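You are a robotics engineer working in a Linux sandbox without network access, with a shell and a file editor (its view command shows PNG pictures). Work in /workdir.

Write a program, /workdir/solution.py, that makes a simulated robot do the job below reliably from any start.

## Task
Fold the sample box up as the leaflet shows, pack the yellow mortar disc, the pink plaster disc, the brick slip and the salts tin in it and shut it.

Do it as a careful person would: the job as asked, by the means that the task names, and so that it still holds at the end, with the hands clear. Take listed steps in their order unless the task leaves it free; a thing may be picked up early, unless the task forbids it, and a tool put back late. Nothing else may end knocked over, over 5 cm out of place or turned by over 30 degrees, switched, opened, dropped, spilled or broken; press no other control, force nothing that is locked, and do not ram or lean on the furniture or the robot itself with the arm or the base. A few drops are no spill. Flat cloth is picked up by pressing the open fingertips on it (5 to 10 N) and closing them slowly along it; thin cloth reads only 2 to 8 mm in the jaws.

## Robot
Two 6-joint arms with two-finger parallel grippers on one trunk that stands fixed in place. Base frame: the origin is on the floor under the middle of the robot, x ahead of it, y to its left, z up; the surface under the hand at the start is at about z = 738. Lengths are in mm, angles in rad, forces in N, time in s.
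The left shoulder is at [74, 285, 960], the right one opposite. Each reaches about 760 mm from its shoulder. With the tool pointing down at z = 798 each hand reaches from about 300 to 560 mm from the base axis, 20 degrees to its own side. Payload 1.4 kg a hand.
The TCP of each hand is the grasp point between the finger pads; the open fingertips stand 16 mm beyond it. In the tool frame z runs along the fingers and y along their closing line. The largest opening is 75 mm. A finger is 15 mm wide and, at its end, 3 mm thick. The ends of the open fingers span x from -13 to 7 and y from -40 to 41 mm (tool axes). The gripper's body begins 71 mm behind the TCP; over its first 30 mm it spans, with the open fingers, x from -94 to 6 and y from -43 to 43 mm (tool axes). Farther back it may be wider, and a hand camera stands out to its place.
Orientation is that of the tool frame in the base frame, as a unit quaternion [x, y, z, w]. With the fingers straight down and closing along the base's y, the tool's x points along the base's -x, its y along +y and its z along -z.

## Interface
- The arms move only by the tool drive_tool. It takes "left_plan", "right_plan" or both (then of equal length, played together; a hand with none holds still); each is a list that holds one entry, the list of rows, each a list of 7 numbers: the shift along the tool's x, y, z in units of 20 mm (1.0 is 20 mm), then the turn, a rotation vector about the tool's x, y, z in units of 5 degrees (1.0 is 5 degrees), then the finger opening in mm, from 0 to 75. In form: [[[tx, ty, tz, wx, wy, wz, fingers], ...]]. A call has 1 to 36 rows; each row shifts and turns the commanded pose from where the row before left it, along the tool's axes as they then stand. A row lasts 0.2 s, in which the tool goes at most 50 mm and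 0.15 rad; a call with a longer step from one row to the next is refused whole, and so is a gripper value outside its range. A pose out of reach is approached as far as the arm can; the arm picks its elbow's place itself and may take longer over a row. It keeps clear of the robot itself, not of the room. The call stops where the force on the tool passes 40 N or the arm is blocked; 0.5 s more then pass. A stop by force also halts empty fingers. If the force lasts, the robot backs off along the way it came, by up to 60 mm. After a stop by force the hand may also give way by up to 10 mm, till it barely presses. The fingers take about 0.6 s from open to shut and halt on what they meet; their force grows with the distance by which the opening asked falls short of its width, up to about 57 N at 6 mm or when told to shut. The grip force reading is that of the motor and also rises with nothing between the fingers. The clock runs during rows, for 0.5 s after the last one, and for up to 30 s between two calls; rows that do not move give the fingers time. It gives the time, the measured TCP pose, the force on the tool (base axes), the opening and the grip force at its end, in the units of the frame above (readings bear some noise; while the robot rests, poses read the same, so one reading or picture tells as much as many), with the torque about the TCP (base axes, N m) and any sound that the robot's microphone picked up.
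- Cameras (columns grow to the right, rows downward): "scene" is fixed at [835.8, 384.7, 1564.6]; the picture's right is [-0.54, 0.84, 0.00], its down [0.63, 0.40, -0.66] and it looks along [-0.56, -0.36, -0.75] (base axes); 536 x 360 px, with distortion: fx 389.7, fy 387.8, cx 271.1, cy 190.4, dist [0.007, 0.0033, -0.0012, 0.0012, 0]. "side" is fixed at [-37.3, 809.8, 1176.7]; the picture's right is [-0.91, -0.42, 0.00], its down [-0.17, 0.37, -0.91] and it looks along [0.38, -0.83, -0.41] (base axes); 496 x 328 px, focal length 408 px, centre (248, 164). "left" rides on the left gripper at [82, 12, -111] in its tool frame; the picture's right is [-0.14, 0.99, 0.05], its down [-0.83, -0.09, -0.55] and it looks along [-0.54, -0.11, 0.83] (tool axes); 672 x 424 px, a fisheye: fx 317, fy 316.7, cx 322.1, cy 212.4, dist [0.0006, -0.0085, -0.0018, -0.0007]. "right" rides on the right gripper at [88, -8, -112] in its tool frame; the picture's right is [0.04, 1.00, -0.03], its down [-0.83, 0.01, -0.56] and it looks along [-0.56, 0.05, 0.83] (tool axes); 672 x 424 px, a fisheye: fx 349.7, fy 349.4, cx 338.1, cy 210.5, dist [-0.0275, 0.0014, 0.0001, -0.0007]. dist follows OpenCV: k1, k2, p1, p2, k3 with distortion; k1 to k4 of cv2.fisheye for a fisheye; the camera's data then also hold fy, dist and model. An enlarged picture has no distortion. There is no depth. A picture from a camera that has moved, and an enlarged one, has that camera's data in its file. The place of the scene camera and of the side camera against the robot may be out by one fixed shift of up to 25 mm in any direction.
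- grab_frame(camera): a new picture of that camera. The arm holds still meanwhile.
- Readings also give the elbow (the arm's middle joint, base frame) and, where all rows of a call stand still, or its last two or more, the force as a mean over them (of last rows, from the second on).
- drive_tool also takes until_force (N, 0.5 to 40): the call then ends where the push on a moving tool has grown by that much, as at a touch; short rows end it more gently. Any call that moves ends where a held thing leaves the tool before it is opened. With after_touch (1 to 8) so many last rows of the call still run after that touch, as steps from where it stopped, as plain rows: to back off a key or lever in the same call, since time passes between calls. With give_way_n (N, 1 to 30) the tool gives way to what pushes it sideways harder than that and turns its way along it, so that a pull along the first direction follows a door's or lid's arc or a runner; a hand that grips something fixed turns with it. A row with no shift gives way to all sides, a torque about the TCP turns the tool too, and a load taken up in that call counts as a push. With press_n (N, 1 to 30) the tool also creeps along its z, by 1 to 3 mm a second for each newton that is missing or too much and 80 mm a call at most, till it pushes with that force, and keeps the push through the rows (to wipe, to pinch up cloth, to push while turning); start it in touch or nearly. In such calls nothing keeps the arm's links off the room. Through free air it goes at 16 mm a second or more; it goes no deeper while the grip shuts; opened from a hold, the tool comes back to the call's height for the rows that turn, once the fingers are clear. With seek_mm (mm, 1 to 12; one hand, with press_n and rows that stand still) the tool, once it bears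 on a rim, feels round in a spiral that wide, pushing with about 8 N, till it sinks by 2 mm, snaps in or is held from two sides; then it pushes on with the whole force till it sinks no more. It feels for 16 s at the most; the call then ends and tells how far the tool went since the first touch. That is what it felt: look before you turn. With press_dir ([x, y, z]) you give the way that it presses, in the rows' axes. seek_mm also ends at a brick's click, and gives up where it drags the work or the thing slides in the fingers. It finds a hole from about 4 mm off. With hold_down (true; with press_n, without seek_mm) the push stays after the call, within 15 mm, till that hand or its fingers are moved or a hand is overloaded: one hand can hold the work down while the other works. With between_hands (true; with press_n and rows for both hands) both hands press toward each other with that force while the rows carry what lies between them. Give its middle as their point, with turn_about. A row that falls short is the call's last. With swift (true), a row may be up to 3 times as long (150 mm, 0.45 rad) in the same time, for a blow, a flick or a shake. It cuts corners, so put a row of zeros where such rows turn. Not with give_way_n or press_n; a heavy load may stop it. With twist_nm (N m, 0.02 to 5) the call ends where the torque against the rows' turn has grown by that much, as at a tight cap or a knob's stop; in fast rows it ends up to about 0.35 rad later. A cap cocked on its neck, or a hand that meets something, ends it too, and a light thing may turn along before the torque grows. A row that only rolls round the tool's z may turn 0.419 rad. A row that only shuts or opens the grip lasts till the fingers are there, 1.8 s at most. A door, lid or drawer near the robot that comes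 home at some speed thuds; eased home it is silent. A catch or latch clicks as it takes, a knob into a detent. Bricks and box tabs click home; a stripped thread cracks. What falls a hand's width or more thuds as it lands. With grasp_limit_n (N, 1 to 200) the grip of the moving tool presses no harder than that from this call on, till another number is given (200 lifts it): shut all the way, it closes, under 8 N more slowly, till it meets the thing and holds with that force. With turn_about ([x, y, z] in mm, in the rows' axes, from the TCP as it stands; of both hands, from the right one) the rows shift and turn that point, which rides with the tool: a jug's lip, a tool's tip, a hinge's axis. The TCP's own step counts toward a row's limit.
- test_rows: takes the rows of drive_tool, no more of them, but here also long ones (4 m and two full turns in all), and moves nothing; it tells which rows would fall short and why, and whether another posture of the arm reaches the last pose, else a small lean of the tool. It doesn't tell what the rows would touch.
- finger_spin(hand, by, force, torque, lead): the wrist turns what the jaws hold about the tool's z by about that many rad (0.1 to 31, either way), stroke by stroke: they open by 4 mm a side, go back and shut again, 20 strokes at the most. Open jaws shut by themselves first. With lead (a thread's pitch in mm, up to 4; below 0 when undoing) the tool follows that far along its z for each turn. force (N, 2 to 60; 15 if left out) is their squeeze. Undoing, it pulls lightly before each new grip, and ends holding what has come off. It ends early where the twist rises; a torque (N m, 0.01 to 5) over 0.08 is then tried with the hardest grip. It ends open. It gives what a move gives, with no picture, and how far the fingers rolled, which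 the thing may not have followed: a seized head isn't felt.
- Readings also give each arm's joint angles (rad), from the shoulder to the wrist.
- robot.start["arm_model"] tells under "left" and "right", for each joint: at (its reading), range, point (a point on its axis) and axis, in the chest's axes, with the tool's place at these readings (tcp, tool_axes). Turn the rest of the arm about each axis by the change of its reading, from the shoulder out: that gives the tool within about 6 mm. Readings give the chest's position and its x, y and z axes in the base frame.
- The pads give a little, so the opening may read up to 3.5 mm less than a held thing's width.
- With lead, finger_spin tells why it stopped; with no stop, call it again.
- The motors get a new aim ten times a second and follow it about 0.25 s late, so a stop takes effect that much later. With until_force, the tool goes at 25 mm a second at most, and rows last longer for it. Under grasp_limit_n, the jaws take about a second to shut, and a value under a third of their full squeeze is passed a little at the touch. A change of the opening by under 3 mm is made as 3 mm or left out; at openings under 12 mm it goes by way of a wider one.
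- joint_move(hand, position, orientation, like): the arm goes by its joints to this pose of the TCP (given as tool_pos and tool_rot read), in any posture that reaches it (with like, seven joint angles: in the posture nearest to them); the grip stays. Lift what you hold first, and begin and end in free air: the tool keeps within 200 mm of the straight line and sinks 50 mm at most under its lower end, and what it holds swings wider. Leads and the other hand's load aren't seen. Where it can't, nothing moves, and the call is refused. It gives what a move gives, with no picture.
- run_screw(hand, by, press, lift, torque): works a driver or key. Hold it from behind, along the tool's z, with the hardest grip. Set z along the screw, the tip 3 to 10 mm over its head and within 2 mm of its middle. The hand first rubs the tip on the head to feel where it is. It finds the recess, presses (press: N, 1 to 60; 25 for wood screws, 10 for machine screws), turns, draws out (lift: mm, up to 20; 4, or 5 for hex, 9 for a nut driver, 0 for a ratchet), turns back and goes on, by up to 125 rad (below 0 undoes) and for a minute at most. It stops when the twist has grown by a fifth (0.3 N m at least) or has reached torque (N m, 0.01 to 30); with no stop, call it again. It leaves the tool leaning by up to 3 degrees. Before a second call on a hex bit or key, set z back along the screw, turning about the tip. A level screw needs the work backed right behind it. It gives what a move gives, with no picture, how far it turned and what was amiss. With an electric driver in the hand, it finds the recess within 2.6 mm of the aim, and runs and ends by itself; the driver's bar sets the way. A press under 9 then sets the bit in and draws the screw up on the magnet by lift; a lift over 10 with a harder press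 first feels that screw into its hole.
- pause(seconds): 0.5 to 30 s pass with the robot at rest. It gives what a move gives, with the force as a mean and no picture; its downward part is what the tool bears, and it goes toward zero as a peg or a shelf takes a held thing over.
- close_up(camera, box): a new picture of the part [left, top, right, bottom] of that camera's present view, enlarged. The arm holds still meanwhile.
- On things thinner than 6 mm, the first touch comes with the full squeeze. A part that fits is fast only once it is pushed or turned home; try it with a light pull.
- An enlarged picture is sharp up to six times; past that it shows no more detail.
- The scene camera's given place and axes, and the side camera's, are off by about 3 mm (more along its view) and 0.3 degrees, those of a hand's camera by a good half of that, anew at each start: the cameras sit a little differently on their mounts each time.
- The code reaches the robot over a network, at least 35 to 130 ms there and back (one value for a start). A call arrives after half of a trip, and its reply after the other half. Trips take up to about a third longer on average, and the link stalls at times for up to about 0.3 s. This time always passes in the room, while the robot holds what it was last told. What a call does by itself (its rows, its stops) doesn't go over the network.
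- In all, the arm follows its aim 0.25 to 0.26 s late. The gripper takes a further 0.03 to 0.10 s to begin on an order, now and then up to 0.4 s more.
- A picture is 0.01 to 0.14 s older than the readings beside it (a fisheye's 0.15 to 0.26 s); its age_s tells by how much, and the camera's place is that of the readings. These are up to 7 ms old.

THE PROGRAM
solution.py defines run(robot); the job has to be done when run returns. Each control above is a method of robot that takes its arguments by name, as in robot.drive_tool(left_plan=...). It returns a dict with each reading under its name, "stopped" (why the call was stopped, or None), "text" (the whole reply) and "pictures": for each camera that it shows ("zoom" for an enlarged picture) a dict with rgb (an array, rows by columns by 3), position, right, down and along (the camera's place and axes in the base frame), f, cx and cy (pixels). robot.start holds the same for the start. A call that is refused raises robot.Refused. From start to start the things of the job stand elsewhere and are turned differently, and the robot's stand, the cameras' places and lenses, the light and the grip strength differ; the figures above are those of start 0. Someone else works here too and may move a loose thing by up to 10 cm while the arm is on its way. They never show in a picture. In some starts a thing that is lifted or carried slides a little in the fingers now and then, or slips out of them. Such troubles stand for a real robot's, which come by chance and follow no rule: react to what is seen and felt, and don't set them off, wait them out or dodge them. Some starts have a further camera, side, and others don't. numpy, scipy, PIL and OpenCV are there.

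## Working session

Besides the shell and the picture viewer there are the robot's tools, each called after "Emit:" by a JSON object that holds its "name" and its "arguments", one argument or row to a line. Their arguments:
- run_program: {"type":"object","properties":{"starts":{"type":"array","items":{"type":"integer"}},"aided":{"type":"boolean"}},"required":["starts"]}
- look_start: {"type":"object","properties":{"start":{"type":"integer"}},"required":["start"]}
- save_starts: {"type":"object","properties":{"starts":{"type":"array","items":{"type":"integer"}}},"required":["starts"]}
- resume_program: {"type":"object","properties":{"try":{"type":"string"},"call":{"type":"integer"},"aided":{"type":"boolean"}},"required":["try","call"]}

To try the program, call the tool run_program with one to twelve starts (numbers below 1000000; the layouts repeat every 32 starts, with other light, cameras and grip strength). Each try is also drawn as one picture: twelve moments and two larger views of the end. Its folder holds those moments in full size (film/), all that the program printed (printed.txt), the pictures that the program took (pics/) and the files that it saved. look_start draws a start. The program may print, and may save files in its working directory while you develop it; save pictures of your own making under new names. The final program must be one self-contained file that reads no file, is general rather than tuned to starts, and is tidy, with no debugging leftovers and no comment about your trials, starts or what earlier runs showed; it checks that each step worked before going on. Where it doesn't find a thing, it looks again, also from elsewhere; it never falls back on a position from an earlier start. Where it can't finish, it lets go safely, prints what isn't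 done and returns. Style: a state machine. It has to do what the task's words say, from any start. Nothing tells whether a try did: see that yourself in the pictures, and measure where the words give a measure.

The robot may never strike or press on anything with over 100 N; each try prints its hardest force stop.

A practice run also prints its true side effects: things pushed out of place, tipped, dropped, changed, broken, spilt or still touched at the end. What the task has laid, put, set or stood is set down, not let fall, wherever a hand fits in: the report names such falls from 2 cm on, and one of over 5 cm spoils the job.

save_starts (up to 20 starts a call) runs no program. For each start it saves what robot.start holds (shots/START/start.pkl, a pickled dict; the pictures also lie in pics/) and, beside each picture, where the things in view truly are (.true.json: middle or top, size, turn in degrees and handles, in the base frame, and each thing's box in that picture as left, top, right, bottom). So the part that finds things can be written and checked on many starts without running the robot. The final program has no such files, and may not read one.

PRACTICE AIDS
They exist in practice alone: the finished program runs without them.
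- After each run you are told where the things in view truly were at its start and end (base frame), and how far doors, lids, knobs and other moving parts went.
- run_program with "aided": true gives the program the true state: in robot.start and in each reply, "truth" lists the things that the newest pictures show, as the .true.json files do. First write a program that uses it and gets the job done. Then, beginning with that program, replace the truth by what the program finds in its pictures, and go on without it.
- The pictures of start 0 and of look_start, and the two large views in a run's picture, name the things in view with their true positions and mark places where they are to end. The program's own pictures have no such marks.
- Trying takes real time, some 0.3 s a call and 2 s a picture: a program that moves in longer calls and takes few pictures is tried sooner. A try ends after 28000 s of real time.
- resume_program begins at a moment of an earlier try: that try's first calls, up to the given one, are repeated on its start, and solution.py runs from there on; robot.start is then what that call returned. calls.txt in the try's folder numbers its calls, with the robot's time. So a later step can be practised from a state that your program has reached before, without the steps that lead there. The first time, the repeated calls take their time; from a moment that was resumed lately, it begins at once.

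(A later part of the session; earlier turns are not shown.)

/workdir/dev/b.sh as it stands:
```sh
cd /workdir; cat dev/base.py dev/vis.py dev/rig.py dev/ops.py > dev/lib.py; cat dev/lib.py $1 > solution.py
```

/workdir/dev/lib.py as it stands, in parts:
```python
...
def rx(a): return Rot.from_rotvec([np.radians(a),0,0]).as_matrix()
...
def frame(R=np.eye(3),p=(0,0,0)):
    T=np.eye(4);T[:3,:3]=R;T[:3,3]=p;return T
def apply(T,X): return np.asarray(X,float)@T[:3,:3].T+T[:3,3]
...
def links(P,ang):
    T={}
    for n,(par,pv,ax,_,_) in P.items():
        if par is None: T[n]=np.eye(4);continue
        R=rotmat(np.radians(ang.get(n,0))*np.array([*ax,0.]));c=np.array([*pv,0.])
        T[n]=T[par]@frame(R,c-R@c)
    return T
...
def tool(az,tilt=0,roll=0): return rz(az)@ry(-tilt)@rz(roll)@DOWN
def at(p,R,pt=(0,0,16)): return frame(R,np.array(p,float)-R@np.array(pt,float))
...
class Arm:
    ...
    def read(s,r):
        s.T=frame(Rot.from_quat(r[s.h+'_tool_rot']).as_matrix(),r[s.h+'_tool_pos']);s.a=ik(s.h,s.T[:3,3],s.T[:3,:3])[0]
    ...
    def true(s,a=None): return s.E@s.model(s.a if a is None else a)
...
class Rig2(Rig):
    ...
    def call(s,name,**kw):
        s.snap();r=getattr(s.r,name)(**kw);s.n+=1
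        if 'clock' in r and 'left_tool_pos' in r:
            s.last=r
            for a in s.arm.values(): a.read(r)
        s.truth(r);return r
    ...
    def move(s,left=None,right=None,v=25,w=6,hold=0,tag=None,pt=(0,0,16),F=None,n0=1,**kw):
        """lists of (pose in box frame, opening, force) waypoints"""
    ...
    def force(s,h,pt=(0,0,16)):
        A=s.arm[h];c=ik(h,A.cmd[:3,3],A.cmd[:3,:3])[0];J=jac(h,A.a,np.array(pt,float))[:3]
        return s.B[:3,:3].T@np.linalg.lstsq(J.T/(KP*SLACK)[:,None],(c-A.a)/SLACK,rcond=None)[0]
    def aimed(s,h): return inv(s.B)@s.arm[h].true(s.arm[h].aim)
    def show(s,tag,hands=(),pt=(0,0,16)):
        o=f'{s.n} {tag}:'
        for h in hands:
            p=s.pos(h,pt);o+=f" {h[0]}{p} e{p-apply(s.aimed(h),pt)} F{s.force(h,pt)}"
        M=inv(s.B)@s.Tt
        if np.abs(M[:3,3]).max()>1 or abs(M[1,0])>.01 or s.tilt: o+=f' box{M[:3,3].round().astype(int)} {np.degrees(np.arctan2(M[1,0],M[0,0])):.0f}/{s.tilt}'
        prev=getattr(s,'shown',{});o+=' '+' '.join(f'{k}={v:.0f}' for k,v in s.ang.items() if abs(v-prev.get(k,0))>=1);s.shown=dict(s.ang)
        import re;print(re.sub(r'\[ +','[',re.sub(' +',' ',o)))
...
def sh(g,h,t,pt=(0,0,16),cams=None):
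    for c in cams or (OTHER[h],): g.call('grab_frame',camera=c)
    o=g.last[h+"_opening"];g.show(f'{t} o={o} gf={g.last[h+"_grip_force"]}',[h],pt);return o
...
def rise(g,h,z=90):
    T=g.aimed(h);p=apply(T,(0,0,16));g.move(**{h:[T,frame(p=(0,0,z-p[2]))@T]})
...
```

Emit:
{"name": "resume_program", "arguments": {
  "try": "052_start0",
  "call": 583,
  "aided": true
}}

```text
start 0: the program ran to its end; ended at 1159 s after 13 calls; force stops 0; side effects: post box front is still touched; post box inner is still touched; picture: runs/053_start0/film.png
truly, at the start (base frame, mm): sample box middle [411.0, 42.0, 740.0], turned 15.0 degrees; yellow mortar disc middle [455.0, -254.0, 747.0], turned 60.0 degrees; sample box inside top [411.0, 44.0, 741.0], turned 15.0 degrees; pink plaster disc middle [247.0, -174.0, 747.0], turned -177.0 degrees; brick slip middle [371.0, -262.0, 747.0], turned 89.0 degrees; salts tin middle [307.0, -386.0, 748.0], turned 97.0 degrees; sample box left side middle [290.0, 10.0, 740.0], turned to 0.0 degrees (shut 90.0, open 0.0); sample box left back ear middle [261.0, 122.0, 740.0], turned to 0.0 degrees (shut 90.0, open 0.0); sample box left front ear middle [319.0, -101.0, 740.0], turned to -0.0 degrees (shut 90.0, open 0.0); sample box back wall middle [381.0, 156.0, 740.0], turned to -0.0 degrees (shut 90.0, open 0.0); sample box front wall middle [441.0, -71.0, 740.0], turned to -0.0 degrees (shut 90.0, open 0.0); sample box left lid wing middle [241.0, 239.0, 740.0], turned to 0.0 degrees (shut 90.0, open 0.0); sample box wall top middle [449.0, -102.0, 740.0], turned to -0.0 degrees (shut 90.0, open 0.0); sample box inner wall middle [457.0, -132.0, 740.0], turned to -0.0 degrees (shut 90.0, open 0.0);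 sample box lid middle [353.0, 264.0, 740.0], turned to 0.0 degrees (shut 90.0, open 0.0); sample box right side middle [533.0, 74.0, 740.0], turned to 0.0 degrees (shut 90.0, open 0.0)
truly, at the end (base frame, mm): sample box middle [441.0, -44.0, 740.0], turned 6.0 degrees; yellow mortar disc middle [474.0, -3.0, 750.0], turned 61.0 degrees; sample box inside top [440.0, -43.0, 741.0], turned 6.0 degrees; pink plaster disc middle [395.0, -9.0, 750.0], turned 143.0 degrees; brick slip middle [480.0, -76.0, 750.0], turned 95.0 degrees; salts tin middle [349.0, -344.0, 748.0], turned 97.0 degrees; sample box left front ear middle [381.0, -137.0, 768.0], turned to 89.6 degrees (shut 90.0, open 0.0); sample box wall top middle [449.0, -130.0, 797.0], turned to 78.7 degrees (shut 90.0, open 0.0); sample box inner wall middle [449.0, -127.0, 770.0], turned to 101.7 degrees (shut 90.0, open 0.0); sample box front wall middle [449.0, -133.0, 768.0], turned to 89.7 degrees (shut 90.0, open 0.0); sample box left side middle [343.0, -54.0, 768.0], turned to 89.5 degrees (shut 90.0, open 0.0); sample box lid flap middle [407.0, 288.0, 753.0], turned to 28.5 degrees (shut 90.0, open 0.0); sample box lid middle [418.0, 184.0, 742.0], turned to -3.7 degrees (shut 90.0, open 0.0); sample box right front ear middle [516.0, -123.0, 768.0], turned to 89.6 degrees (shut 90.0, open 0.0); sample box right lid wing middle [505.0, 197.0, 764.0], turned to 103.1 degrees (shut 90.0, open 0.0); sample box left lid wing middle [325.0, 179.0, 764.0], turned to 90.7 degrees (shut 90.0, open 0.0)
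truly, parts that move: sample box left side turns from 90 (shut) to 0 (open) degrees: 0 at the start, 0 to 89.5 on the way, 89.5 at the end; sample box left back ear turns from 90 (shut) to 0 (open) degrees: 0 at the start, 0 to 82.9 on the way, 82.7 at the end; sample box left front ear turns from 90 (shut) to 0 (open) degrees: -0 at the start, -0 to 89.6 on the way, 89.6 at the end; sample box back wall turns from 90 (shut) to 0 (open) degrees: -0 at the start, -0 to 7.6 on the way, 7.6 at the end; sample box front wall turns from 90 (shut) to 0 (open) degrees: -0 at the start, -0 to 89.8 on the way, 89.7 at the end; sample box left lid wing turns from 90 (shut) to 0 (open) degrees: 0 at the start, 0 to 90.7 on the way, 90.7 at the end; sample box wall top turns from 90 (shut) to 0 (open) degrees: -0 at the start, -0 to 79.1 on the way, 78.7 at the end; sample box inner wall turns from 90 (shut) to 0 (open) degrees: -0 at the start, -0 to 101.7 on the way, 101.7 at the end
587 open o=0.0 gf=43.3: l[-2.6 327.8 21.3] e[-2.6 -9. -3.7] F[0.2 1.7 -0.6] box[-1 2 0] -0/0 lid=-4 flap=54
590 off o=0.0 gf=43.1: l[-0.7 286.7 106.3] e[-0.7 -0.1 -3.7] F[-0.8 0.5 5.2] box[-1 2 0] -0/0 flap=81
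593 open o=0.0 gf=43.3: l[-3. 339.4 0.8] e[-3. -10.3 -1.2] F[0.3 1.7 -7.6] box[-1 3 0] 1/0 flap=1
596 off o=0.0 gf=42.9: l[-0.4 286. 106.6] e[-0.4 -0.7 -3.4] F[-0.5 0.5 4.3] box[-1 3 0] 1/0 flap=28
```

```bash
cd /workdir; cat > dev/e.py <<'E'
def main(robot):
    g=Rig2(robot,'053:596');g.B=g.Tt.copy()
    a=g.W/2;b=g.D/2;H=g.H;f=b+H;L=f+g.D-11;w=H-7.3
    P=lambda p,l:links(g.P,{'back':p,'lid':l})['lid']
    R=rx(-45)@tool(0,10);C=['right','scene']
    Fl=lambda t:at(apply(links(g.P,{'flap':t})['flap'],[0,L+w,-1.5]),R,(0,-5,2)) if t<55 else at(apply(links(g.P,{'flap':t})['flap'],[0,L+36,-4]),R)
    g.move([at([0,L+75,90],R),at([0,L+60,8],R)]);g.move([Fl(t) for t in (25,40,50,60,80,100,122)],v=10,hold=2);sh(g,'left','flap',cams=['left']);g.move([Fl(90),Fl(60),at([0,L+50,50],R),at([0,L+40,120],R)]);sh(g,'left','off',cams=['left'])
    Rw=tool(-90,42);G=at([5-a,f+70,24],Rw)
    g.move([(at([5-a,f+75,110],Rw),40),(at([5-a,f+75,65],Rw),40),(G,40),(G,0)],hold=3,grasp_limit_n=20)
    g.move([at(apply(P(p,0),[5-a,f+75,30]),rx(.55*p)@Rw,(0,0,8)) for p in range(10,91,10)],v=12);sh(g,'left','up',cams=C)
    g.move([(g.aimed('left'),40)],hold=3,grasp_limit_n=200);sh(g,'left','off',cams=C)
    E=lambda p,l:at(apply(P(p,l),[10,L,-1.5]),R,(0,-5,-4))
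    g.move([at([-60,f,200],tool(-90,0)),at([-60,L-60,220],tool(-90,20)),(at([20,L+50,200],R),0),at([10,L+45,15],R)])
    for ps in ((7,15,30),(45,60),(70,)):
        g.move([E(p,0) for p in ps],v=12)
    Q=lambda p,l,d:at(apply(P(p,l),[10,f+d,-4]),R)
    for p,l,d in ((75,0,60),(92,0,50),(92,10,80),(92,20,105)):
        g.move(Q(p,l,d),v=12);sh(g,'left',(p,l),cams=C)
    G=g.aimed('right');back=lambda d:G@frame(p=(0,0,-d));Rg=rx(25)@tool(0,10)
    g.move(right=(G,24),hold=2);g.move(right=[back(60),frame(p=(0,-70,10))@back(60),(at([0,-b-70,H+40],Rg),0)])
    for p,l,d in ((92,35,110),(92,50,110),(92,66,110)):
        g.move(Q(p,l,d),v=12);sh(g,'left',(p,l),cams=C);g.B=g.Tt.copy()
    for y,z in ((-10,36),(3,30),(14,26)):
        g.move(right=at([0,-b+y,H+z],Rg,(0,3,16)),v=8);sh(g,'right',y,cams=C)
    for l,z in ((72,14),(78,5)):
        g.move(Q(92,l,110),at([0,-b+13,H+z],Rg,(0,3,16)),v=5);sh(g,'left',l,cams=C)
    g.move(right=[at([0,-b-40,H+15],Rg),at([0,-b-70,H+40],Rg)]);sh(g,'right','away',cams=C)
    g.move([Q(92,90,110),(Q(92,90,110),0,(0,0,-12))],v=6);sh(g,'left','press',cams=C)
    rise(g,'left',170);g.call('pause',seconds=5);sh(g,'left','off',cams=C)
    g.call('pause',seconds=20);sh(g,'left','off',cams=C)
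E
sh dev/b.sh dev/e.py; python3 dev/dry.py 053:596
```

```text
dry ok
```

Emit:
{"name": "resume_program", "arguments": {
  "try": "053_start0",
  "call": 596,
  "aided": true
}}

```text
start 0: the program ran to its end; ended at 1180 s after 7 calls; force stops 0; side effects: post box front is still touched; post box inner is still touched; post box left dust is still touched; picture: runs/054_start0/film.png
truly, at the start (base frame, mm): sample box middle [411.0, 42.0, 740.0], turned 15.0 degrees; yellow mortar disc middle [455.0, -254.0, 747.0], turned 60.0 degrees; sample box inside top [411.0, 44.0, 741.0], turned 15.0 degrees; pink plaster disc middle [247.0, -174.0, 747.0], turned -177.0 degrees; brick slip middle [371.0, -262.0, 747.0], turned 89.0 degrees; salts tin middle [307.0, -386.0, 748.0], turned 97.0 degrees; sample box left side middle [290.0, 10.0, 740.0], turned to 0.0 degrees (shut 90.0, open 0.0); sample box left back ear middle [261.0, 122.0, 740.0], turned to 0.0 degrees (shut 90.0, open 0.0); sample box left front ear middle [319.0, -101.0, 740.0], turned to -0.0 degrees (shut 90.0, open 0.0); sample box back wall middle [381.0, 156.0, 740.0], turned to -0.0 degrees (shut 90.0, open 0.0); sample box front wall middle [441.0, -71.0, 740.0], turned to -0.0 degrees (shut 90.0, open 0.0); sample box left lid wing middle [241.0, 239.0, 740.0], turned to 0.0 degrees (shut 90.0, open 0.0); sample box wall top middle [449.0, -102.0, 740.0], turned to -0.0 degrees (shut 90.0, open 0.0); sample box inner wall middle [457.0, -132.0, 740.0], turned to -0.0 degrees (shut 90.0, open 0.0); sample box lid middle [353.0, 264.0, 740.0], turned to 0.0 degrees (shut 90.0, open 0.0); sample box right side middle [533.0, 74.0, 740.0], turned to 0.0 degrees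 (shut 90.0, open 0.0)
truly, at the end (base frame, mm): sample box middle [441.0, -50.0, 740.0], turned 7.0 degrees; yellow mortar disc middle [474.0, -8.0, 750.0], turned 62.0 degrees; sample box inside top [441.0, -48.0, 741.0], turned 7.0 degrees; pink plaster disc middle [395.0, -14.0, 750.0], turned 143.0 degrees; brick slip middle [481.0, -81.0, 750.0], turned 96.0 degrees; salts tin middle [349.0, -344.0, 748.0], turned 97.0 degrees; sample box left lid wing middle [336.0, 54.0, 884.0], turned to 90.9 degrees (shut 90.0, open 0.0); sample box left front ear middle [383.0, -143.0, 768.0], turned to 90.0 degrees (shut 90.0, open 0.0); sample box wall top middle [450.0, -134.0, 796.0], turned to 78.8 degrees (shut 90.0, open 0.0); sample box inner wall middle [450.0, -132.0, 769.0], turned to 101.5 degrees (shut 90.0, open 0.0); sample box front wall middle [451.0, -138.0, 768.0], turned to 90.4 degrees (shut 90.0, open 0.0); sample box left side middle [344.0, -61.0, 768.0], turned to 89.0 degrees (shut 90.0, open 0.0); sample box lid middle [425.0, 84.0, 872.0], turned to -7.0 degrees (shut 90.0, open 0.0); sample box left back ear middle [363.0, 29.0, 768.0], turned to 88.5 degrees (shut 90.0, open 0.0); sample box lid flap middle [423.0, 104.0, 972.0], turned to 48.3 degrees (shut 90.0, open 0.0); sample box back wall middle [430.0, 46.0, 767.0], turned to 75.4 degrees (shut 90.0, open 0.0)
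truly, parts that move: sample box left side turns from 90 (shut) to 0 (open) degrees: 0 at the start, 0 to 89.5 on the way, 89 at the end; sample box left back ear turns from 90 (shut) to 0 (open) degrees: 0 at the start, 0 to 88.5 on the way, 88.5 at the end; sample box left front ear turns from 90 (shut) to 0 (open) degrees: -0 at the start, -0 to 90 on the way, 90 at the end; sample box back wall turns from 90 (shut) to 0 (open) degrees: -0 at the start, -0 to 75.4 on the way, 75.4 at the end; sample box front wall turns from 90 (shut) to 0 (open) degrees: -0 at the start, -0 to 90.4 on the way, 90.4 at the end; sample box left lid wing turns from 90 (shut) to 0 (open) degrees: 0 at the start, 0 to 90.9 on the way, 90.9 at the end; sample box wall top turns from 90 (shut) to 0 (open) degrees: -0 at the start, -0 to 79 on the way, 78.8 at the end; sample box inner wall turns from 90 (shut) to 0 (open) degrees: -0 at the start, -0 to 101.7 on the way, 101.5 at the end
599 flap o=0.0 gf=43.3: l[4. 305.8 26.8] e[4. 9.7 -5.9] F[0.6 -4.3 -2.5] box[0 -5 0] -1/0 lid=-1 flap=56
601 off o=0.0 gf=43.5: l[0.1 349.7 117.5] e[0.1 -2. -2.5] F[-0.7 0.9 1.8] box[0 -5 0] -1/0 flap=48
{'left hand out of reach, approached as far as the arm can': 'row 17 (row 17: the arm would meet the other arm; short by 5.0 mm and 0.017 rad)'}
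ERR reach
```

```bash
cd /workdir; python3 - <<'E'
s=open('dev/e.py').read()
s=s.replace("g.move([Fl(t) for t in (25,40,50,60,80,100,122)],v=10,hold=2)","g.move([Fl(t) for t in (25,40,50)]+[at([0,L+10,44],R),at([0,L-8,44],R),(at([0,L-22,40],R),0,(0,-3,0))],v=10,hold=2)").replace("rx(.55*p)@Rw,(0,0,8)) for p in range(10,91,10)","rx(.45*p)@Rw,(0,0,8)) for p in range(10,81,10)").replace("at([-60,f,200],tool(-90,0)),","at([-60,f+20,220],tool(-90,10)),")
open('dev/e.py','w').write(s)
E
sh dev/b.sh dev/e.py; python3 dev/dry.py 053:596
```

```text
dry ok
```

Emit:
{"name": "resume_program", "arguments": {
  "try": "053_start0",
  "call": 596,
  "aided": true
}}

```text
start 0: the program ran to its end; ended at 1223 s after 48 calls; force stops 0; side effects: post box lid is still touched; picture: runs/055_start0/film.png
truly, at the start (base frame, mm): sample box middle [411.0, 42.0, 740.0], turned 15.0 degrees; yellow mortar disc middle [455.0, -254.0, 747.0], turned 60.0 degrees; sample box inside top [411.0, 44.0, 741.0], turned 15.0 degrees; pink plaster disc middle [247.0, -174.0, 747.0], turned -177.0 degrees; brick slip middle [371.0, -262.0, 747.0], turned 89.0 degrees; salts tin middle [307.0, -386.0, 748.0], turned 97.0 degrees; sample box left side middle [290.0, 10.0, 740.0], turned to 0.0 degrees (shut 90.0, open 0.0); sample box left back ear middle [261.0, 122.0, 740.0], turned to 0.0 degrees (shut 90.0, open 0.0); sample box left front ear middle [319.0, -101.0, 740.0], turned to -0.0 degrees (shut 90.0, open 0.0); sample box back wall middle [381.0, 156.0, 740.0], turned to -0.0 degrees (shut 90.0, open 0.0); sample box front wall middle [441.0, -71.0, 740.0], turned to -0.0 degrees (shut 90.0, open 0.0); sample box left lid wing middle [241.0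, 239.0, 740.0], turned to 0.0 degrees (shut 90.0, open 0.0); sample box wall top middle [449.0, -102.0, 740.0], turned to -0.0 degrees (shut 90.0, open 0.0); sample box inner wall middle [457.0, -132.0, 740.0], turned to -0.0 degrees (shut 90.0, open 0.0); sample box lid middle [353.0, 264.0, 740.0], turned to 0.0 degrees (shut 90.0, open 0.0); sample box right side middle [533.0, 74.0, 740.0], turned to 0.0 degrees (shut 90.0, open 0.0)
truly, at the end (base frame, mm): sample box middle [465.0, -252.0, 740.0], turned 8.0 degrees; yellow mortar disc middle [495.0, -197.0, 750.0], turned 64.0 degrees; sample box inside top [465.0, -250.0, 741.0], turned 8.0 degrees; pink plaster disc middle [421.0, -204.0, 750.0], turned 141.0 degrees; brick slip middle [503.0, -269.0, 750.0], turned 100.0 degrees; salts tin middle [349.0, -344.0, 748.0], turned 97.0 degrees; sample box wall top middle [478.0, -337.0, 796.0], turned to 78.5 degrees (shut 90.0, open 0.0); sample box lid middle [454.0, -172.0, 880.0], turned to 6.5 degrees (shut 90.0, open 0.0); sample box inner wall middle [477.0, -333.0, 769.0], turned to 100.6 degrees (shut 90.0, open 0.0); sample box front wall middle [478.0, -340.0, 768.0], turned to 89.6 degrees (shut 90.0, open 0.0); sample box back wall middle [453.0, -163.0, 768.0], turned to 89.9 degrees (shut 90.0, open 0.0); sample box right back ear middle [521.0, -157.0, 768.0], turned to 90.0 degrees (shut 90.0, open 0.0); sample box right lid wing middle [545.0, -182.0, 881.0], turned to 101.1 degrees (shut 90.0, open 0.0); sample box left front ear middle [410.0, -346.0, 768.0], turned to 89.6 degrees (shut 90.0, open 0.0); sample box left back ear middle [385.0, -176.0, 768.0], turned to 89.6 degrees (shut 90.0, open 0.0); sample box left lid wing middle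 [366.0, -208.0, 881.0], turned to 90.3 degrees (shut 90.0, open 0.0)
truly, parts that move: sample box left side turns from 90 (shut) to 0 (open) degrees: 0 at the start, 0 to 89.5 on the way, 88.8 at the end; sample box left back ear turns from 90 (shut) to 0 (open) degrees: 0 at the start, 0 to 89.7 on the way, 89.6 at the end; sample box left front ear turns from 90 (shut) to 0 (open) degrees: -0 at the start, -0 to 90 on the way, 89.6 at the end; sample box back wall turns from 90 (shut) to 0 (open) degrees: -0 at the start, -0 to 90.5 on the way, 89.9 at the end; sample box front wall turns from 90 (shut) to 0 (open) degrees: -0 at the start, -0 to 90.4 on the way, 89.6 at the end; sample box left lid wing turns from 90 (shut) to 0 (open) degrees: 0 at the start, 0 to 90.7 on the way, 90.3 at the end; sample box wall top turns from 90 (shut) to 0 (open) degrees: -0 at the start, -0 to 78.8 on the way, 78.5 at the end; sample box inner wall turns from 90 (shut) to 0 (open) degrees: -0 at the start, -0 to 101.7 on the way, 100.6 at the end
599 flap o=0.0 gf=43.2: l[6.4 297.3 36.6] e[6.4 7.6 -3.4] F[-0.5 -6.4 -2.6] box[2 -9 0] -1/0 lid=-1 flap=54
601 off o=0.0 gf=43.5: l[0.8 350.2 116.3] e[0.8 -1.6 -3.7] F[-0.9 1.1 2.3] box[2 -9 0] -1/0 flap=48
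605 up o=2.7 gf=22.7: l[-96.9 118.3 130.2] e[-4.9 36.9 4.1] F[-0.3 -5.1 -1.7] box[-1 -6 0] 1/0 bearL=88 back=70
608 off o=40.7 gf=0.1: l[-91.4 88.8 128.2] e[0.6 7.5 2.1] F[-0.5 -0.9 -0.5] box[-1 -6 0] 1/0 bearL=83 back=13
615 (75, 0) o=0.0 gf=38.7: l[12.6 125.2 108.2] e[2.6 2.4 -2.6] F[0.4 -2.5 -1.8] box[-1 -5 0] -0/0 bearL=87 back=65 lid=7
618 (92, 0) o=0.0 gf=38.9: l[10.3 93.6 101. ] e[0.3 4.3 -4.9] F[0.5 -2.5 -1.2] box[-1 -5 0] -0/0 back=80
621 (92, 10) o=0.0 gf=38.8: l[11.6 77.5 126.8] e[1.6 3.2 -8. ] F[-0.4 -0.6 0.3] box[0 -5 0] -0/0 back=89
624 (92, 20) o=0.0 gf=38.2: l[11.9 55. 147.7] e[1.9 3.6 -6.9] F[-0.5 -0.6 0.3] box[0 -5 0] -0/0 back=90 lid=16
629 (92, 35) o=0.0 gf=38.7: l[10.5 26.1 141.7] e[0.5 2. -4.3] F[0.3 -1.6 -0.9] box[-2 -47 0] -0/0 inner=101 lid=9
632 (92, 50) o=0.0 gf=39.3: l[9.7 5.9 122.6] e[-0.3 3.1 -4.1] F[0.3 -1.8 -0.8] box[2 -72 0] 2/0 lid=8
635 (92, 66) o=0.0 gf=38.9: l[13. -8.6 96. ] e[3. 4.8 -4.7] F[0.2 -2.8 -2.1] box[-1 -90 0] 0/0 bearL=90 lid=6 wingR=101
638 -10 o=0.0 gf=43.4: r[0.1 -100.8 88.6] e[0.1 0.9 -1.9] F[-0.8 -0.8 2.7] 
641 3 o=0.0 gf=44.0: r[-2.1 -87.1 77.9] e[-2.1 1.6 -6.7] F[0.4 -0.1 1.8] 
644 14 o=0.0 gf=43.7: r[-1.1 -76.5 75.6] e[-1.1 1.3 -4.9] F[0.3 0. 1.3] 
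ERR unreachable left [10.1 -7.7 91. ] [-45.7  84.4 -76.2  37.3 -16.  -65.5] -0.004208933115611444
```

```bash
cd /workdir; python3 - <<'E'
s=open('dev/e.py').read()
L=s.split('\n')
i=[k for k,l in enumerate(L) if l.startswith('    Fl=')][0]
L[i]="    Fl=lambda t,r=25,t2=None:at(apply(links(g.P,{'flap':t})['flap'],[0,L+r,0]),rx((t2 or t)-90)@tool(0,10))"
L[i+1]="    g.move([(Fl(45,110),25),Fl(28,60,38),Fl(28,25,38),(Fl(34,25,38),0)],hold=3,grasp_limit_n=20);g.move([Fl(t) for t in (45,60,80,100,120)],hold=2);sh(g,'left','flap',cams=['left']);g.move([Fl(90),Fl(65),(Fl(65),30)],hold=3);g.move(Fl(65,120));sh(g,'left','off',cams=['left'])"
s='\n'.join(L)
s=s.replace("(92,10,80),(92,20,105))","(92,10,80),(92,20,105),(90,8,110))").replace("Rg=rx(25)@","Rg=rx(35)@").replace("(at([0,-b-70,H+40],Rg),0)])","(at([0,-b-60,H+20],Rg),0),at([5,-b-20,H-14],Rg),at([5,-b-4,H-14],Rg)])")
s=s.replace("    for y,z in ((-10","    g.move(right=[at([0,-b-30,H-10],Rg),at([0,-b-55,H+10],Rg),at([0,-b-45,H+45],Rg)])\n    for y,z in ((-10")
open('dev/e.py','w').write(s)
E
sh dev/b.sh dev/e.py; python3 dev/dry.py 053:596
```

```text
dry ok
```

Emit:
{"name": "resume_program", "arguments": {
  "try": "053_start0",
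  "call": 596,
  "aided": true
}}

```text
start 0: the program ran to its end; ended at 1264 s after 72 calls; force stops 0; side effects: post box lid is still touched; picture: runs/056_start0/film.png
truly, at the start (base frame, mm): sample box middle [411.0, 42.0, 740.0], turned 15.0 degrees; yellow mortar disc middle [455.0, -254.0, 747.0], turned 60.0 degrees; sample box inside top [411.0, 44.0, 741.0], turned 15.0 degrees; pink plaster disc middle [247.0, -174.0, 747.0], turned -177.0 degrees; brick slip middle [371.0, -262.0, 747.0], turned 89.0 degrees; salts tin middle [307.0, -386.0, 748.0], turned 97.0 degrees; sample box left side middle [290.0, 10.0, 740.0], turned to 0.0 degrees (shut 90.0, open 0.0); sample box left back ear middle [261.0, 122.0, 740.0], turned to 0.0 degrees (shut 90.0, open 0.0); sample box left front ear middle [319.0, -101.0, 740.0], turned to -0.0 degrees (shut 90.0, open 0.0); sample box back wall middle [381.0, 156.0, 740.0], turned to -0.0 degrees (shut 90.0, open 0.0); sample box front wall middle [441.0, -71.0, 740.0], turned to -0.0 degrees (shut 90.0, open 0.0); sample box left lid wing middle [241.0, 239.0, 740.0], turned to 0.0 degrees (shut 90.0, open 0.0); sample box wall top middle [449.0, -102.0, 740.0], turned to -0.0 degrees (shut 90.0, open 0.0); sample box inner wall middle [457.0, -132.0, 740.0], turned to -0.0 degrees (shut 90.0, open 0.0); sample box lid middle [353.0, 264.0, 740.0], turned to 0.0 degrees (shut 90.0, open 0.0); sample box right side middle [533.0, 74.0, 740.0], turned to 0.0 degrees (shut 90.0, open 0.0)
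truly, at the end (base frame, mm): sample box middle [448.0, -53.0, 740.0], turned 5.0 degrees; yellow mortar disc middle [482.0, -12.0, 750.0], turned 60.0 degrees; sample box inside top [447.0, -51.0, 741.0], turned 5.0 degrees; pink plaster disc middle [403.0, -16.0, 750.0], turned 141.0 degrees; brick slip middle [486.0, -86.0, 750.0], turned 94.0 degrees; salts tin middle [349.0, -344.0, 748.0], turned 97.0 degrees; sample box lid flap middle [451.0, -101.0, 914.0], turned to 31.3 degrees (shut 90.0, open 0.0); sample box lid middle [445.0, -16.0, 852.0], turned to 56.7 degrees (shut 90.0, open 0.0); sample box wall top middle [454.0, -139.0, 796.0], turned to 80.2 degrees (shut 90.0, open 0.0); sample box front wall middle [455.0, -142.0, 768.0], turned to 89.6 degrees (shut 90.0, open 0.0); sample box inner wall middle [454.0, -135.0, 769.0], turned to 98.9 degrees (shut 90.0, open 0.0); sample box right lid wing middle [534.0, -27.0, 839.0], turned to 103.0 degrees (shut 90.0, open 0.0); sample box left front ear middle [386.0, -144.0, 768.0], turned to 89.6 degrees (shut 90.0, open 0.0); sample box left lid wing middle [354.0, -41.0, 839.0], turned to 90.3 degrees (shut 90.0, open 0.0); sample box back wall middle [440.0, 41.0, 767.0], turned to 80.4 degrees (shut 90.0, open 0.0); sample box right side middle [545.0, -45.0, 768.0], turned to 90.1 degrees (shut 90.0, open 0.0)
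truly, parts that move: sample box left side turns from 90 (shut) to 0 (open) degrees: 0 at the start, 0 to 89.5 on the way, 88.8 at the end; sample box left back ear turns from 90 (shut) to 0 (open) degrees: 0 at the start, 0 to 87.9 on the way, 87.5 at the end; sample box left front ear turns from 90 (shut) to 0 (open) degrees: -0 at the start, -0 to 90 on the way, 89.6 at the end; sample box back wall turns from 90 (shut) to 0 (open) degrees: -0 at the start, -0 to 90.5 on the way, 80.4 at the end; sample box front wall turns from 90 (shut) to 0 (open) degrees: -0 at the start, -0 to 90.4 on the way, 89.6 at the end; sample box left lid wing turns from 90 (shut) to 0 (open) degrees: 0 at the start, 0 to 90.7 on the way, 90.3 at the end; sample box wall top turns from 90 (shut) to 0 (open) degrees: -0 at the start, -0 to 80.2 on the way, 80.2 at the end; sample box inner wall turns from 90 (shut) to 0 (open) degrees: -0 at the start, -0 to 101.8 on the way, 98.9 at the end
599 flap o=2.7 gf=23.8: l[-1.5 298.9 21.9] e[-1.5 -0.4 0.2] F[0. 0.1 0.3] lid=-2 flap=120
602 off o=30.4 gf=0.1: l[-0.8 361.4 104.9] e[-0.8 -1.1 -3.9] F[-0.8 1.8 4.6] flap=49
606 up o=2.7 gf=22.8: l[-97.8 114.9 124.7] e[-5.8 33.6 -1.3] F[-0.5 -4.5 1.2] box[-1 -3 0] 1/0 bearL=88 back=67
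609 off o=40.7 gf=0.1: l[-94. 92.8 122.9] e[-2. 11.5 -3.2] F[-0.5 -1.2 2. ] box[-1 -3 0] 1/0 bearL=83 back=12
616 (75, 0) o=0.0 gf=38.8: l[10.7 125.3 109.3] e[0.7 2.4 -1.5] F[0.6 -2.4 -1.7] box[-1 -3 0] -0/0 bearL=88 back=66 lid=7
619 (92, 0) o=0.0 gf=39.5: l[9.2 93.5 102.3] e[-0.8 4.2 -3.6] F[0.4 -2. -0.6] box[-1 -3 0] -0/0 back=82
622 (92, 10) o=0.0 gf=38.2: l[10.9 77.1 128.6] e[0.9 2.8 -6.2] F[-0.3 -0.5 0.4] box[-1 -3 0] -0/0 back=89
625 (92, 20) o=0.0 gf=39.4: l[11.6 55.9 148.6] e[1.6 4.5 -6. ] F[-0.2 -1.6 -0.7] box[-1 -3 0] -0/0 back=90 lid=17
628 (90, 8) o=0.0 gf=39.0: l[11.3 78.9 159.1] e[1.3 1.3 -6.2] F[-1.2 1.9 2.1] box[-1 -3 0] -0/0 back=87 lid=10
633 (92, 35) o=0.0 gf=39.2: l[10.5 29.8 140.5] e[0.5 5.8 -5.5] F[0.8 -3.3 -1.3] back=90 inner=100 lid=35
636 (92, 50) o=0.0 gf=38.7: l[11.1 7.8 123.7] e[1.1 4.9 -2.9] F[0.8 -3.3 -1.5] lid=51
639 (92, 66) o=0.0 gf=38.4: l[11.5 -9.4 103. ] e[1.5 4.1 2.4] F[1.2 -4.3 -2.9] lid=66
643 -10 o=0.0 gf=43.2: r[-1.5 -107.7 82.1] e[-1.5 -6.2 -7.9] F[0.2 1.8 -0.7] flap=58
646 3 o=0.0 gf=43.9: r[-1.5 -100.8 74.5] e[-1.5 -12.4 -9.5] F[0.6 3.7 -1.6] flap=71
649 14 o=0.0 gf=44.2: r[-1.8 -91.6 67.3] e[-1.8 -14.1 -12.7] F[0.5 3.6 -0.2] flap=85
652 72 o=0.0 gf=38.8: l[13.8 -16.5 100. ] e[3.8 1.1 10.1] F[1.4 -4.6 -3.6] box[3 -2 0] -0/0 lid=68 flap=90
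655 78 o=0.0 gf=38.5: l[17.4 -21.1 99.3] e[7.4 -0.5 20.5] F[1.8 -6.3 -5.6] box[6 -6 0] -1/0 top=80 inner=99 flap=95
658 away o=0.0 gf=43.4: r[-1.1 -159.7 91.2] e[-1.1 -0.7 -4.6] F[-0.2 -1.1 2.5] box[7 -10 0] -1/0 lid=73 flap=51
661 press o=0.0 gf=39.0: l[14.7 -27.5 61.1] e[4.7 -4.5 5.2] F[0.1 -0.4 -12.7] box[7 -10 0] -1/0 lid=88 flap=11
665 off o=0.0 gf=38.8: l[9.8 -24.4 165.1] e[-0.2 -1.3 -4.9] F[-0.3 0.7 0.2] box[7 -10 0] -1/0 back=80 lid=57 flap=31
668 off o=0.0 gf=38.6: l[9.8 -24.4 165.1] e[-0.2 -1.3 -4.9] F[-0.3 0.7 0.2] box[7 -10 0] -1/0
```

```bash
cd /workdir; cp dev/e.py dev/e_close2.py; cat > dev/e.py <<'E'
def main(robot):
    g=Rig2(robot,'056:643');g.B=g.Tt.copy()
    a=g.W/2;b=g.D/2;H=g.H;f=b+H;L=f+g.D-11;w=H-7.3
    P=lambda p,l:links(g.P,{'back':p,'lid':l})['lid']
    R=rx(-45)@tool(0,10);C=['right','scene'];Rg=rx(35)@tool(0,10)
    Q=lambda p,l,d:at(apply(P(p,l),[10,f+d,-4]),R)
    for y,z in ((-5,34),(5,32),(14,30),(14,28),(14,28)):
        g.move(right=(at([0,-b+y,H+z],Rg),0,np.clip(g.force('right'),-7,7)*[0,1,.5]),v=8);sh(g,'right',y,cams=C)
    F=g.force('right')*[0,1,0]
    for l,z in ((73,16),(79,6)):
        g.move(Q(92,l,110),(at([0,-b+13,H+z],Rg),0,F),v=5);sh(g,'left',l,cams=C);g.show('',['right'])
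    g.move(right=[at([0,-b-40,H+15],Rg),at([0,-b-70,H+40],Rg)]);sh(g,'right','away',cams=C)
    g.move([Q(92,90,110),(Q(92,90,110),0,(0,0,-12))],v=6);sh(g,'left','press',cams=C)
    rise(g,'left',170);g.call('pause',seconds=5);sh(g,'left','off',cams=C)
    g.call('pause',seconds=20);sh(g,'left','off',cams=C)
E
sh dev/b.sh dev/e.py; python3 dev/dry.py 056:643
```

```text
dry ok
```

Emit:
{"name": "resume_program", "arguments": {
  "try": "056_start0",
  "call": 643,
  "aided": true
}}

```text
start 0: the program ran to its end; ended at 1267 s after 34 calls; force stops 0; side effects: post box lid is still touched; picture: runs/057_start0/film.png
truly, at the start (base frame, mm): sample box middle [411.0, 42.0, 740.0], turned 15.0 degrees; yellow mortar disc middle [455.0, -254.0, 747.0], turned 60.0 degrees; sample box inside top [411.0, 44.0, 741.0], turned 15.0 degrees; pink plaster disc middle [247.0, -174.0, 747.0], turned -177.0 degrees; brick slip middle [371.0, -262.0, 747.0], turned 89.0 degrees; salts tin middle [307.0, -386.0, 748.0], turned 97.0 degrees; sample box left side middle [290.0, 10.0, 740.0], turned to 0.0 degrees (shut 90.0, open 0.0); sample box left back ear middle [261.0, 122.0, 740.0], turned to 0.0 degrees (shut 90.0, open 0.0); sample box left front ear middle [319.0, -101.0, 740.0], turned to -0.0 degrees (shut 90.0, open 0.0); sample box back wall middle [381.0, 156.0, 740.0], turned to -0.0 degrees (shut 90.0, open 0.0); sample box front wall middle [441.0, -71.0, 740.0], turned to -0.0 degrees (shut 90.0, open 0.0); sample box left lid wing middle [241.0, 239.0, 740.0], turned to 0.0 degrees (shut 90.0, open 0.0); sample box wall top middle [449.0, -102.0, 740.0], turned to -0.0 degrees (shut 90.0, open 0.0); sample box inner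 wall middle [457.0, -132.0, 740.0], turned to -0.0 degrees (shut 90.0, open 0.0); sample box lid middle [353.0, 264.0, 740.0], turned to 0.0 degrees (shut 90.0, open 0.0); sample box right side middle [533.0, 74.0, 740.0], turned to 0.0 degrees (shut 90.0, open 0.0)
truly, at the end (base frame, mm): sample box middle [446.0, -64.0, 740.0], turned 4.0 degrees; yellow mortar disc middle [480.0, -23.0, 750.0], turned 59.0 degrees; sample box inside top [446.0, -62.0, 741.0], turned 4.0 degrees; pink plaster disc middle [401.0, -25.0, 750.0], turned 141.0 degrees; brick slip middle [484.0, -98.0, 750.0], turned 93.0 degrees; salts tin middle [349.0, -344.0, 748.0], turned 97.0 degrees; sample box lid flap middle [448.0, -105.0, 920.0], turned to 31.4 degrees (shut 90.0, open 0.0); sample box lid middle [443.0, -23.0, 855.0], turned to 55.9 degrees (shut 90.0, open 0.0); sample box wall top middle [451.0, -150.0, 796.0], turned to 78.7 degrees (shut 90.0, open 0.0); sample box front wall middle [451.0, -153.0, 768.0], turned to 89.6 degrees (shut 90.0, open 0.0); sample box inner wall middle [451.0, -146.0, 769.0], turned to 100.4 degrees (shut 90.0, open 0.0); sample box right lid wing middle [532.0, -35.0, 842.0], turned to 103.0 degrees (shut 90.0, open 0.0); sample box right front ear middle [519.0, -145.0, 768.0], turned to 89.6 degrees (shut 90.0, open 0.0); sample box left front ear middle [383.0, -154.0, 768.0], turned to 89.6 degrees (shut 90.0, open 0.0); sample box left lid wing middle [352.0, -47.0, 842.0], turned to 90.3 degrees (shut 90.0, open 0.0); sample box back wall middle [440.0, 31.0, 767.0], turned to 78.9 degrees (shut 90.0, open 0.0)
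truly, parts that move: sample box left side turns from 90 (shut) to 0 (open) degrees: 0 at the start, 0 to 89.5 on the way, 88.8 at the end; sample box left back ear turns from 90 (shut) to 0 (open) degrees: 0 at the start, 0 to 87.9 on the way, 82.9 at the end; sample box left front ear turns from 90 (shut) to 0 (open) degrees: -0 at the start, -0 to 90 on the way, 89.6 at the end; sample box back wall turns from 90 (shut) to 0 (open) degrees: -0 at the start, -0 to 90.5 on the way, 78.9 at the end; sample box front wall turns from 90 (shut) to 0 (open) degrees: -0 at the start, -0 to 90.4 on the way, 89.6 at the end; sample box left lid wing turns from 90 (shut) to 0 (open) degrees: 0 at the start, 0 to 90.7 on the way, 90.3 at the end; sample box wall top turns from 90 (shut) to 0 (open) degrees: -0 at the start, -0 to 78.9 on the way, 78.7 at the end; sample box inner wall turns from 90 (shut) to 0 (open) degrees: -0 at the start, -0 to 101.8 on the way, 100.4 at the end
646 -5 o=0.0 gf=43.5: r[-1.9 -105.1 80.7] e[-1.9 -11.1 -9.1] F[0.5 5. -1.6] flap=62
649 5 o=0.0 gf=43.8: r[-2. -89.7 74.2] e[-2. -5.7 -13.6] F[-0.5 5.3 1.8] box[1 -1 0] -0/0 lid=64 flap=87
652 14 o=0.0 gf=43.8: r[-2.1 -71.6 74.6] e[-2.1 3.4 -11.2] F[-1. 3.2 3.8] box[1 -6 0] -1/0 lid=62 flap=114
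655 14 o=0.0 gf=43.7: r[-1.8 -72. 74.6] e[-1.8 3. -9.2] F[-0.7 1.5 4.5] box[1 -6 0] -1/0 
658 14 o=0.0 gf=43.7: r[-1.1 -74.1 74.1] e[-1.1 0.9 -9.7] F[-0.8 0.5 4. ] box[1 -6 0] -1/0 
661 73 o=0.0 gf=38.8: l[14.4 -22.3 104.1] e[4.4 -4.2 16.1] F[1.5 -4.2 -5. ] box[3 -10 0] -1/0 lid=66 flap=111
661 : r[-1.3 -82. 61.9] e[-1.3 -6. -9.9] F[-0.2 0.9 1.6] box[3 -10 0] -1/0 
664 79 o=0.0 gf=39.3: l[15.1 -27.6 97.3] e[5.1 -6.6 20.4] F[1.7 -4.2 -5.2] box[4 -12 0] -2/0 lid=70 flap=114
664 : r[-1.1 -82.7 51.3] e[-1.1 -6.7 -10.5] F[-0.2 1. 2. ] box[4 -12 0] -2/0 
667 away o=0.0 gf=44.0: r[-1.1 -159.9 92. ] e[-1.1 -0.9 -3.8] F[-0.1 -0.8 2. ] box[4 -21 0] -2/0 back=87 lid=75 flap=51
670 press o=0.0 gf=39.2: l[11.6 -28. 61.1] e[1.6 -5. 5.2] F[0.6 -1. -13.5] box[4 -21 0] -2/0 back=89 lid=89 flap=12
674 off o=0.0 gf=39.1: l[9.6 -24.5 164.5] e[-0.4 -1.5 -5.5] F[-0.4 1.1 0.2] box[4 -21 0] -2/0 back=79 lid=56 flap=31
677 off o=0.0 gf=38.8: l[9.6 -24.5 164.5] e[-0.4 -1.5 -5.5] F[-0.4 1.1 0.2] box[4 -21 0] -2/0
```

```bash
cd /workdir; cat > dev/e.py <<'E'
def main(robot):
    g=Rig2(robot,'057:652');g.B=g.Tt.copy()
    a=g.W/2;b=g.D/2;H=g.H;f=b+H;L=f+g.D-11;w=H-7.3
    P=lambda p,l:links(g.P,{'back':p,'lid':l})['lid']
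    R=rx(-45)@tool(0,10);C=['right','scene'];Rg=rx(35)@tool(0,10)
    Q=lambda p,l,d:at(apply(P(p,l),[10,f+d,-4]),R)
    for l,z,Fz in ((68,28,2),(72,22,3),(76,18,4),(80,18,5),(82,18,6)):
        g.move((Q(91,l,110),0,(0,-2,-Fz)),(at([0,-b+13,H+z],Rg),0,(0,2.5,1.5)),v=5);sh(g,'left',l,cams=C);g.show('',['right'])
    g.move(right=[at([0,-b-40,H+25],Rg),at([0,-b-70,H+40],Rg)]);sh(g,'right','away',cams=C)
    g.move([(Q(91,90,110),0,(0,-2,-6)),(Q(92,90,110),0,(0,-2,-12))],v=6);sh(g,'left','press',cams=C)
    rise(g,'left',170);g.call('pause',seconds=5);sh(g,'left','off',cams=C)
    g.call('pause',seconds=20);sh(g,'left','off',cams=C)
E
sh dev/b.sh dev/e.py; python3 dev/dry.py 057:652
```

```text
dry ok
```

Emit:
{"name": "resume_program", "arguments": {
  "try": "057_start0",
  "call": 652,
  "aided": true
}}

```text
start 0: the program ran to its end; ended at 1268 s after 28 calls; force stops 0; side effects: none; picture: runs/058_start0/film.png
truly, at the start (base frame, mm): sample box middle [411.0, 42.0, 740.0], turned 15.0 degrees; yellow mortar disc middle [455.0, -254.0, 747.0], turned 60.0 degrees; sample box inside top [411.0, 44.0, 741.0], turned 15.0 degrees; pink plaster disc middle [247.0, -174.0, 747.0], turned -177.0 degrees; brick slip middle [371.0, -262.0, 747.0], turned 89.0 degrees; salts tin middle [307.0, -386.0, 748.0], turned 97.0 degrees; sample box left side middle [290.0, 10.0, 740.0], turned to 0.0 degrees (shut 90.0, open 0.0); sample box left back ear middle [261.0, 122.0, 740.0], turned to 0.0 degrees (shut 90.0, open 0.0); sample box left front ear middle [319.0, -101.0, 740.0], turned to -0.0 degrees (shut 90.0, open 0.0); sample box back wall middle [381.0, 156.0, 740.0], turned to -0.0 degrees (shut 90.0, open 0.0); sample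 box front wall middle [441.0, -71.0, 740.0], turned to -0.0 degrees (shut 90.0, open 0.0); sample box left lid wing middle [241.0, 239.0, 740.0], turned to 0.0 degrees (shut 90.0, open 0.0); sample box wall top middle [449.0, -102.0, 740.0], turned to -0.0 degrees (shut 90.0, open 0.0); sample box inner wall middle [457.0, -132.0, 740.0], turned to -0.0 degrees (shut 90.0, open 0.0); sample box lid middle [353.0, 264.0, 740.0], turned to 0.0 degrees (shut 90.0, open 0.0); sample box right side middle [533.0, 74.0, 740.0], turned to 0.0 degrees (shut 90.0, open 0.0)
truly, at the end (base frame, mm): salts tin middle [349.0, -344.0, 748.0], turned 97.0 degrees; sample box wall top middle [451.0, -147.0, 796.0], turned to 78.9 degrees (shut 90.0, open 0.0); sample box front wall middle [451.0, -151.0, 768.0], turned to 89.6 degrees (shut 90.0, open 0.0); sample box inner wall middle [451.0, -143.0, 769.0], turned to 100.3 degrees (shut 90.0, open 0.0); sample box lid flap middle [450.0, -139.0, 767.0], turned to 86.2 degrees (shut 90.0, open 0.0); sample box lid middle [444.0, -54.0, 793.0], turned to 93.7 degrees (shut 90.0, open 0.0); sample box right lid wing middle [532.0, -51.0, 772.0], turned to 102.5 degrees (shut 90.0, open 0.0); sample box back wall middle [437.0, 29.0, 768.0], turned to 87.9 degrees (shut 90.0, open 0.0); sample box right side middle [541.0, -54.0, 768.0], turned to 90.1 degrees (shut 90.0, open 0.0); sample box left lid wing middle [352.0, -64.0, 771.0], turned to 90.3 degrees (shut 90.0, open 0.0); sample box left side middle [347.0, -69.0, 768.0], turned to 89.6 degrees (shut 90.0, open 0.0); sample box left back ear middle [370.0, 19.0, 768.0], turned to 89.5 degrees (shut 90.0, open 0.0); leaflet middle [691.0, 144.0, 871.0], turned -79.0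 degrees
truly, parts that move: sample box left side turns from 90 (shut) to 0 (open) degrees: 0 at the start, 0 to 89.6 on the way, 89.6 at the end; sample box left back ear turns from 90 (shut) to 0 (open) degrees: 0 at the start, 0 to 90 on the way, 89.5 at the end; sample box left front ear turns from 90 (shut) to 0 (open) degrees: -0 at the start, -0 to 89.6 on the way, 89.6 at the end; sample box back wall turns from 90 (shut) to 0 (open) degrees: -0 at the start, -0 to 90.4 on the way, 87.9 at the end; sample box front wall turns from 90 (shut) to 0 (open) degrees: -0 at the start, -0 to 89.6 on the way, 89.6 at the end; sample box left lid wing turns from 90 (shut) to 0 (open) degrees: 0 at the start, 0 to 90.3 on the way, 90.3 at the end; sample box wall top turns from 90 (shut) to 0 (open) degrees: -0 at the start, -0 to 78.9 on the way, 78.9 at the end; sample box inner wall turns from 90 (shut) to 0 (open) degrees: -0 at the start, -0 to 100.4 on the way, 100.3 at the end
655 68 o=0.0 gf=39.2: l[12.1 -17.2 111.5] e[2.1 -3.9 12.5] F[0.2 -4. -5.3] box[1 -8 0] -0/0 bearL=90 flap=115
655 : r[-0.5 -74.9 75.2] e[-0.5 1.1 -8.6] F[-0.4 0.3 4.4] box[1 -8 0] -0/0 
658 72 o=0.0 gf=38.8: l[13.1 -22.2 108.6] e[3.1 -6.2 16.8] F[1.3 -5.1 -7. ] box[2 -13 0] -0/0 lid=63 flap=120
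658 : r[-0.8 -76. 72.3] e[-0.8 -0. -5.5] F[0.2 1.4 3.2] box[2 -13 0] -0/0 
661 76 o=0.0 gf=38.1: l[13.4 -25.4 95.3] e[3.4 -7.1 10.9] F[0.6 -3.1 -6.4] box[2 -13 0] -0/0 back=89 lid=72 flap=129
661 : r[-1.9 -76.2 68.6] e[-1.9 -0.2 -5.2] F[0.4 1.7 2.8] box[2 -13 0] -0/0 
664 80 o=0.0 gf=38.4: l[12.9 -25.6 86.4] e[2.9 -5.6 9.5] F[0.9 -3.7 -7.4] box[2 -13 0] -0/0 back=87 lid=79 flap=127
664 : r[-0.3 -81. 67.5] e[-0.3 -5. -6.3] F[0.5 3.2 1.7] box[2 -13 0] -0/0 
667 82 o=0.0 gf=38.7: l[13.1 -25.7 84.3] e[3.1 -5. 11.1] F[1.1 -4.3 -8.6] box[2 -13 0] -0/0 
667 : r[-0.3 -81.6 67.1] e[-0.3 -5.6 -6.7] F[0.4 3.1 2.2] box[2 -13 0] -0/0 
670 away o=0.0 gf=44.3: r[-1.2 -159. 90.1] e[-1.2 0. -5.7] F[-0.4 -1.5 3.1] box[2 -12 0] -1/0 back=88 lid=91 flap=88
673 press o=0.0 gf=38.8: l[8.6 -23.4 55.9] e[-1.4 -0.4 0. ] F[0.7 -3. -12. ] box[1 -11 0] -1/0 back=90 lid=93 flap=87
677 off o=0.0 gf=39.0: l[8.5 -22.6 163.8] e[-1.5 0.4 -6.2] F[-0.5 0.9 0.2] box[1 -11 0] -1/0 back=88 lid=94 flap=86
680 off o=0.0 gf=39.1: l[8.5 -22.7 163.8] e[-1.5 0.3 -6.2] F[-0.5 0.9 0.3] box[1 -11 0] -1/0
```

```bash
cd /workdir; cp dev/e.py dev/e_tuck.py; python3 - <<'E'
import json,glob,numpy as np,collections
names=collections.Counter()
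for s in range(32):
    T={}
    for f in glob.glob(f'shots/{s}/**/*.true.json',recursive=True):
        d=json.load(open(f));d=d if isinstance(d,list) else d.get('things',d)
        for t in d: T[t['name']]=t
    for n in T:
        if not n.startswith('sample box'): names[n]+=1
    b=T['sample box'];l=T.get('leaflet')
    c=np.array(b['centre']);y=np.radians(b['yaw']);R=np.array([[np.cos(y),np.sin(y)],[-np.sin(y),np.cos(y)]])
    it=[T[n]['centre'][:2] for n in ('yellow mortar disc','pink plaster disc','brick slip','salts tin') if n in T]
    print(s,'B',*map(int,c[:2]),int(b['yaw']),'L',*(list(map(int,l['centre']))+[int(l['yaw'])] if l else ['-']),'I',*['%d,%d'%tuple(p) for p in it])
    if s==0: print(l)
print(names)
E
```

```text
0 B 411 42 15 L - I 455,-254 247,-174 371,-262 307,-386
None
1 B 336 193 17 L - I 358,-335 448,-155 455,5 271,-141
2 B 398 148 -1 L - I 419,-169 603,-43 482,-92 546,-139
3 B 276 236 19 L - I 409,-129 309,-147 426,38 481,-83
4 B 361 325 9 L - I 339,-103 291,6 424,38 431,-80
5 B 354 36 17 L - I 345,-464 269,-212 338,-301 379,-228
6 B 354 275 24 L - I 336,-40 414,-32 274,8 500,-100
7 B 293 232 -2 L - I 326,-119 389,-104 466,31 545,118
8 B 429 143 26 L - I 635,-102 487,-252 387,-112 292,-275
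9 B 485 -46 9 L - I 432,-298 287,-111 341,-335 347,-221
10 B 485 269 14 L - I 704,51 478,-128 542,0 417,14
11 B 520 164 16 L - I 580,-93 405,-289 503,-286 678,-231
12 B 509 125 11 L - I 351,-354 645,-230 445,-130 559,-161
13 B 388 280 -10 L - I 323,11 340,-96 441,-4 544,-35
14 B 530 278 51 L - I 547,-6 451,-127 642,-121 555,-326
15 B 444 236 7 L - I 481,-39 340,-127 403,-27 240,-91
16 B 496 179 -37 L - I 283,-67 307,-210 384,-84 483,-311
17 B 538 -62 33 L - I 669,-314 286,-341 437,-295 344,-265
18 B 452 278 -6 L - I 485,-147 345,-106 607,-194 565,-52
19 B 511 37 5 L - I 547,-335 570,-441 598,-256 447,-200
20 B 443 61 7 L - I 240,-47 504,-267 308,-179 200,-149
21 B 321 172 -5 L - I 405,-360 311,-288 488,-207 345,-120
22 B 453 199 39 L - I 317,-234 582,-28 539,-201 479,-77
23 B 440 117 -4 L - I 220,-47 289,-146 524,-166 414,-291
24 B 441 174 51 L - I 383,-129 375,-281 511,-193 624,-120
25 B 493 114 -33 L - I 385,-244 290,-237 324,-145 400,-139
26 B 384 194 -16 L - I 267,-134 577,-52 385,-254 446,-100
27 B 351 211 67 L - I 323,-97 342,-268 503,-98 432,-26
28 B 427 260 33 L - I 389,-39 522,-31 563,-130 640,63
29 B 419 216 -15 L - I 539,-47 609,36 379,-100 577,-208
30 B 502 -62 -20 L - I 421,-287 296,-291 347,-354 521,-308
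31 B 398 126 -14 L - I 308,-139 381,-132 340,-250 525,-291
Counter({'yellow mortar disc': 32, 'pink plaster disc': 32, 'brick slip': 32, 'salts tin': 32})
```

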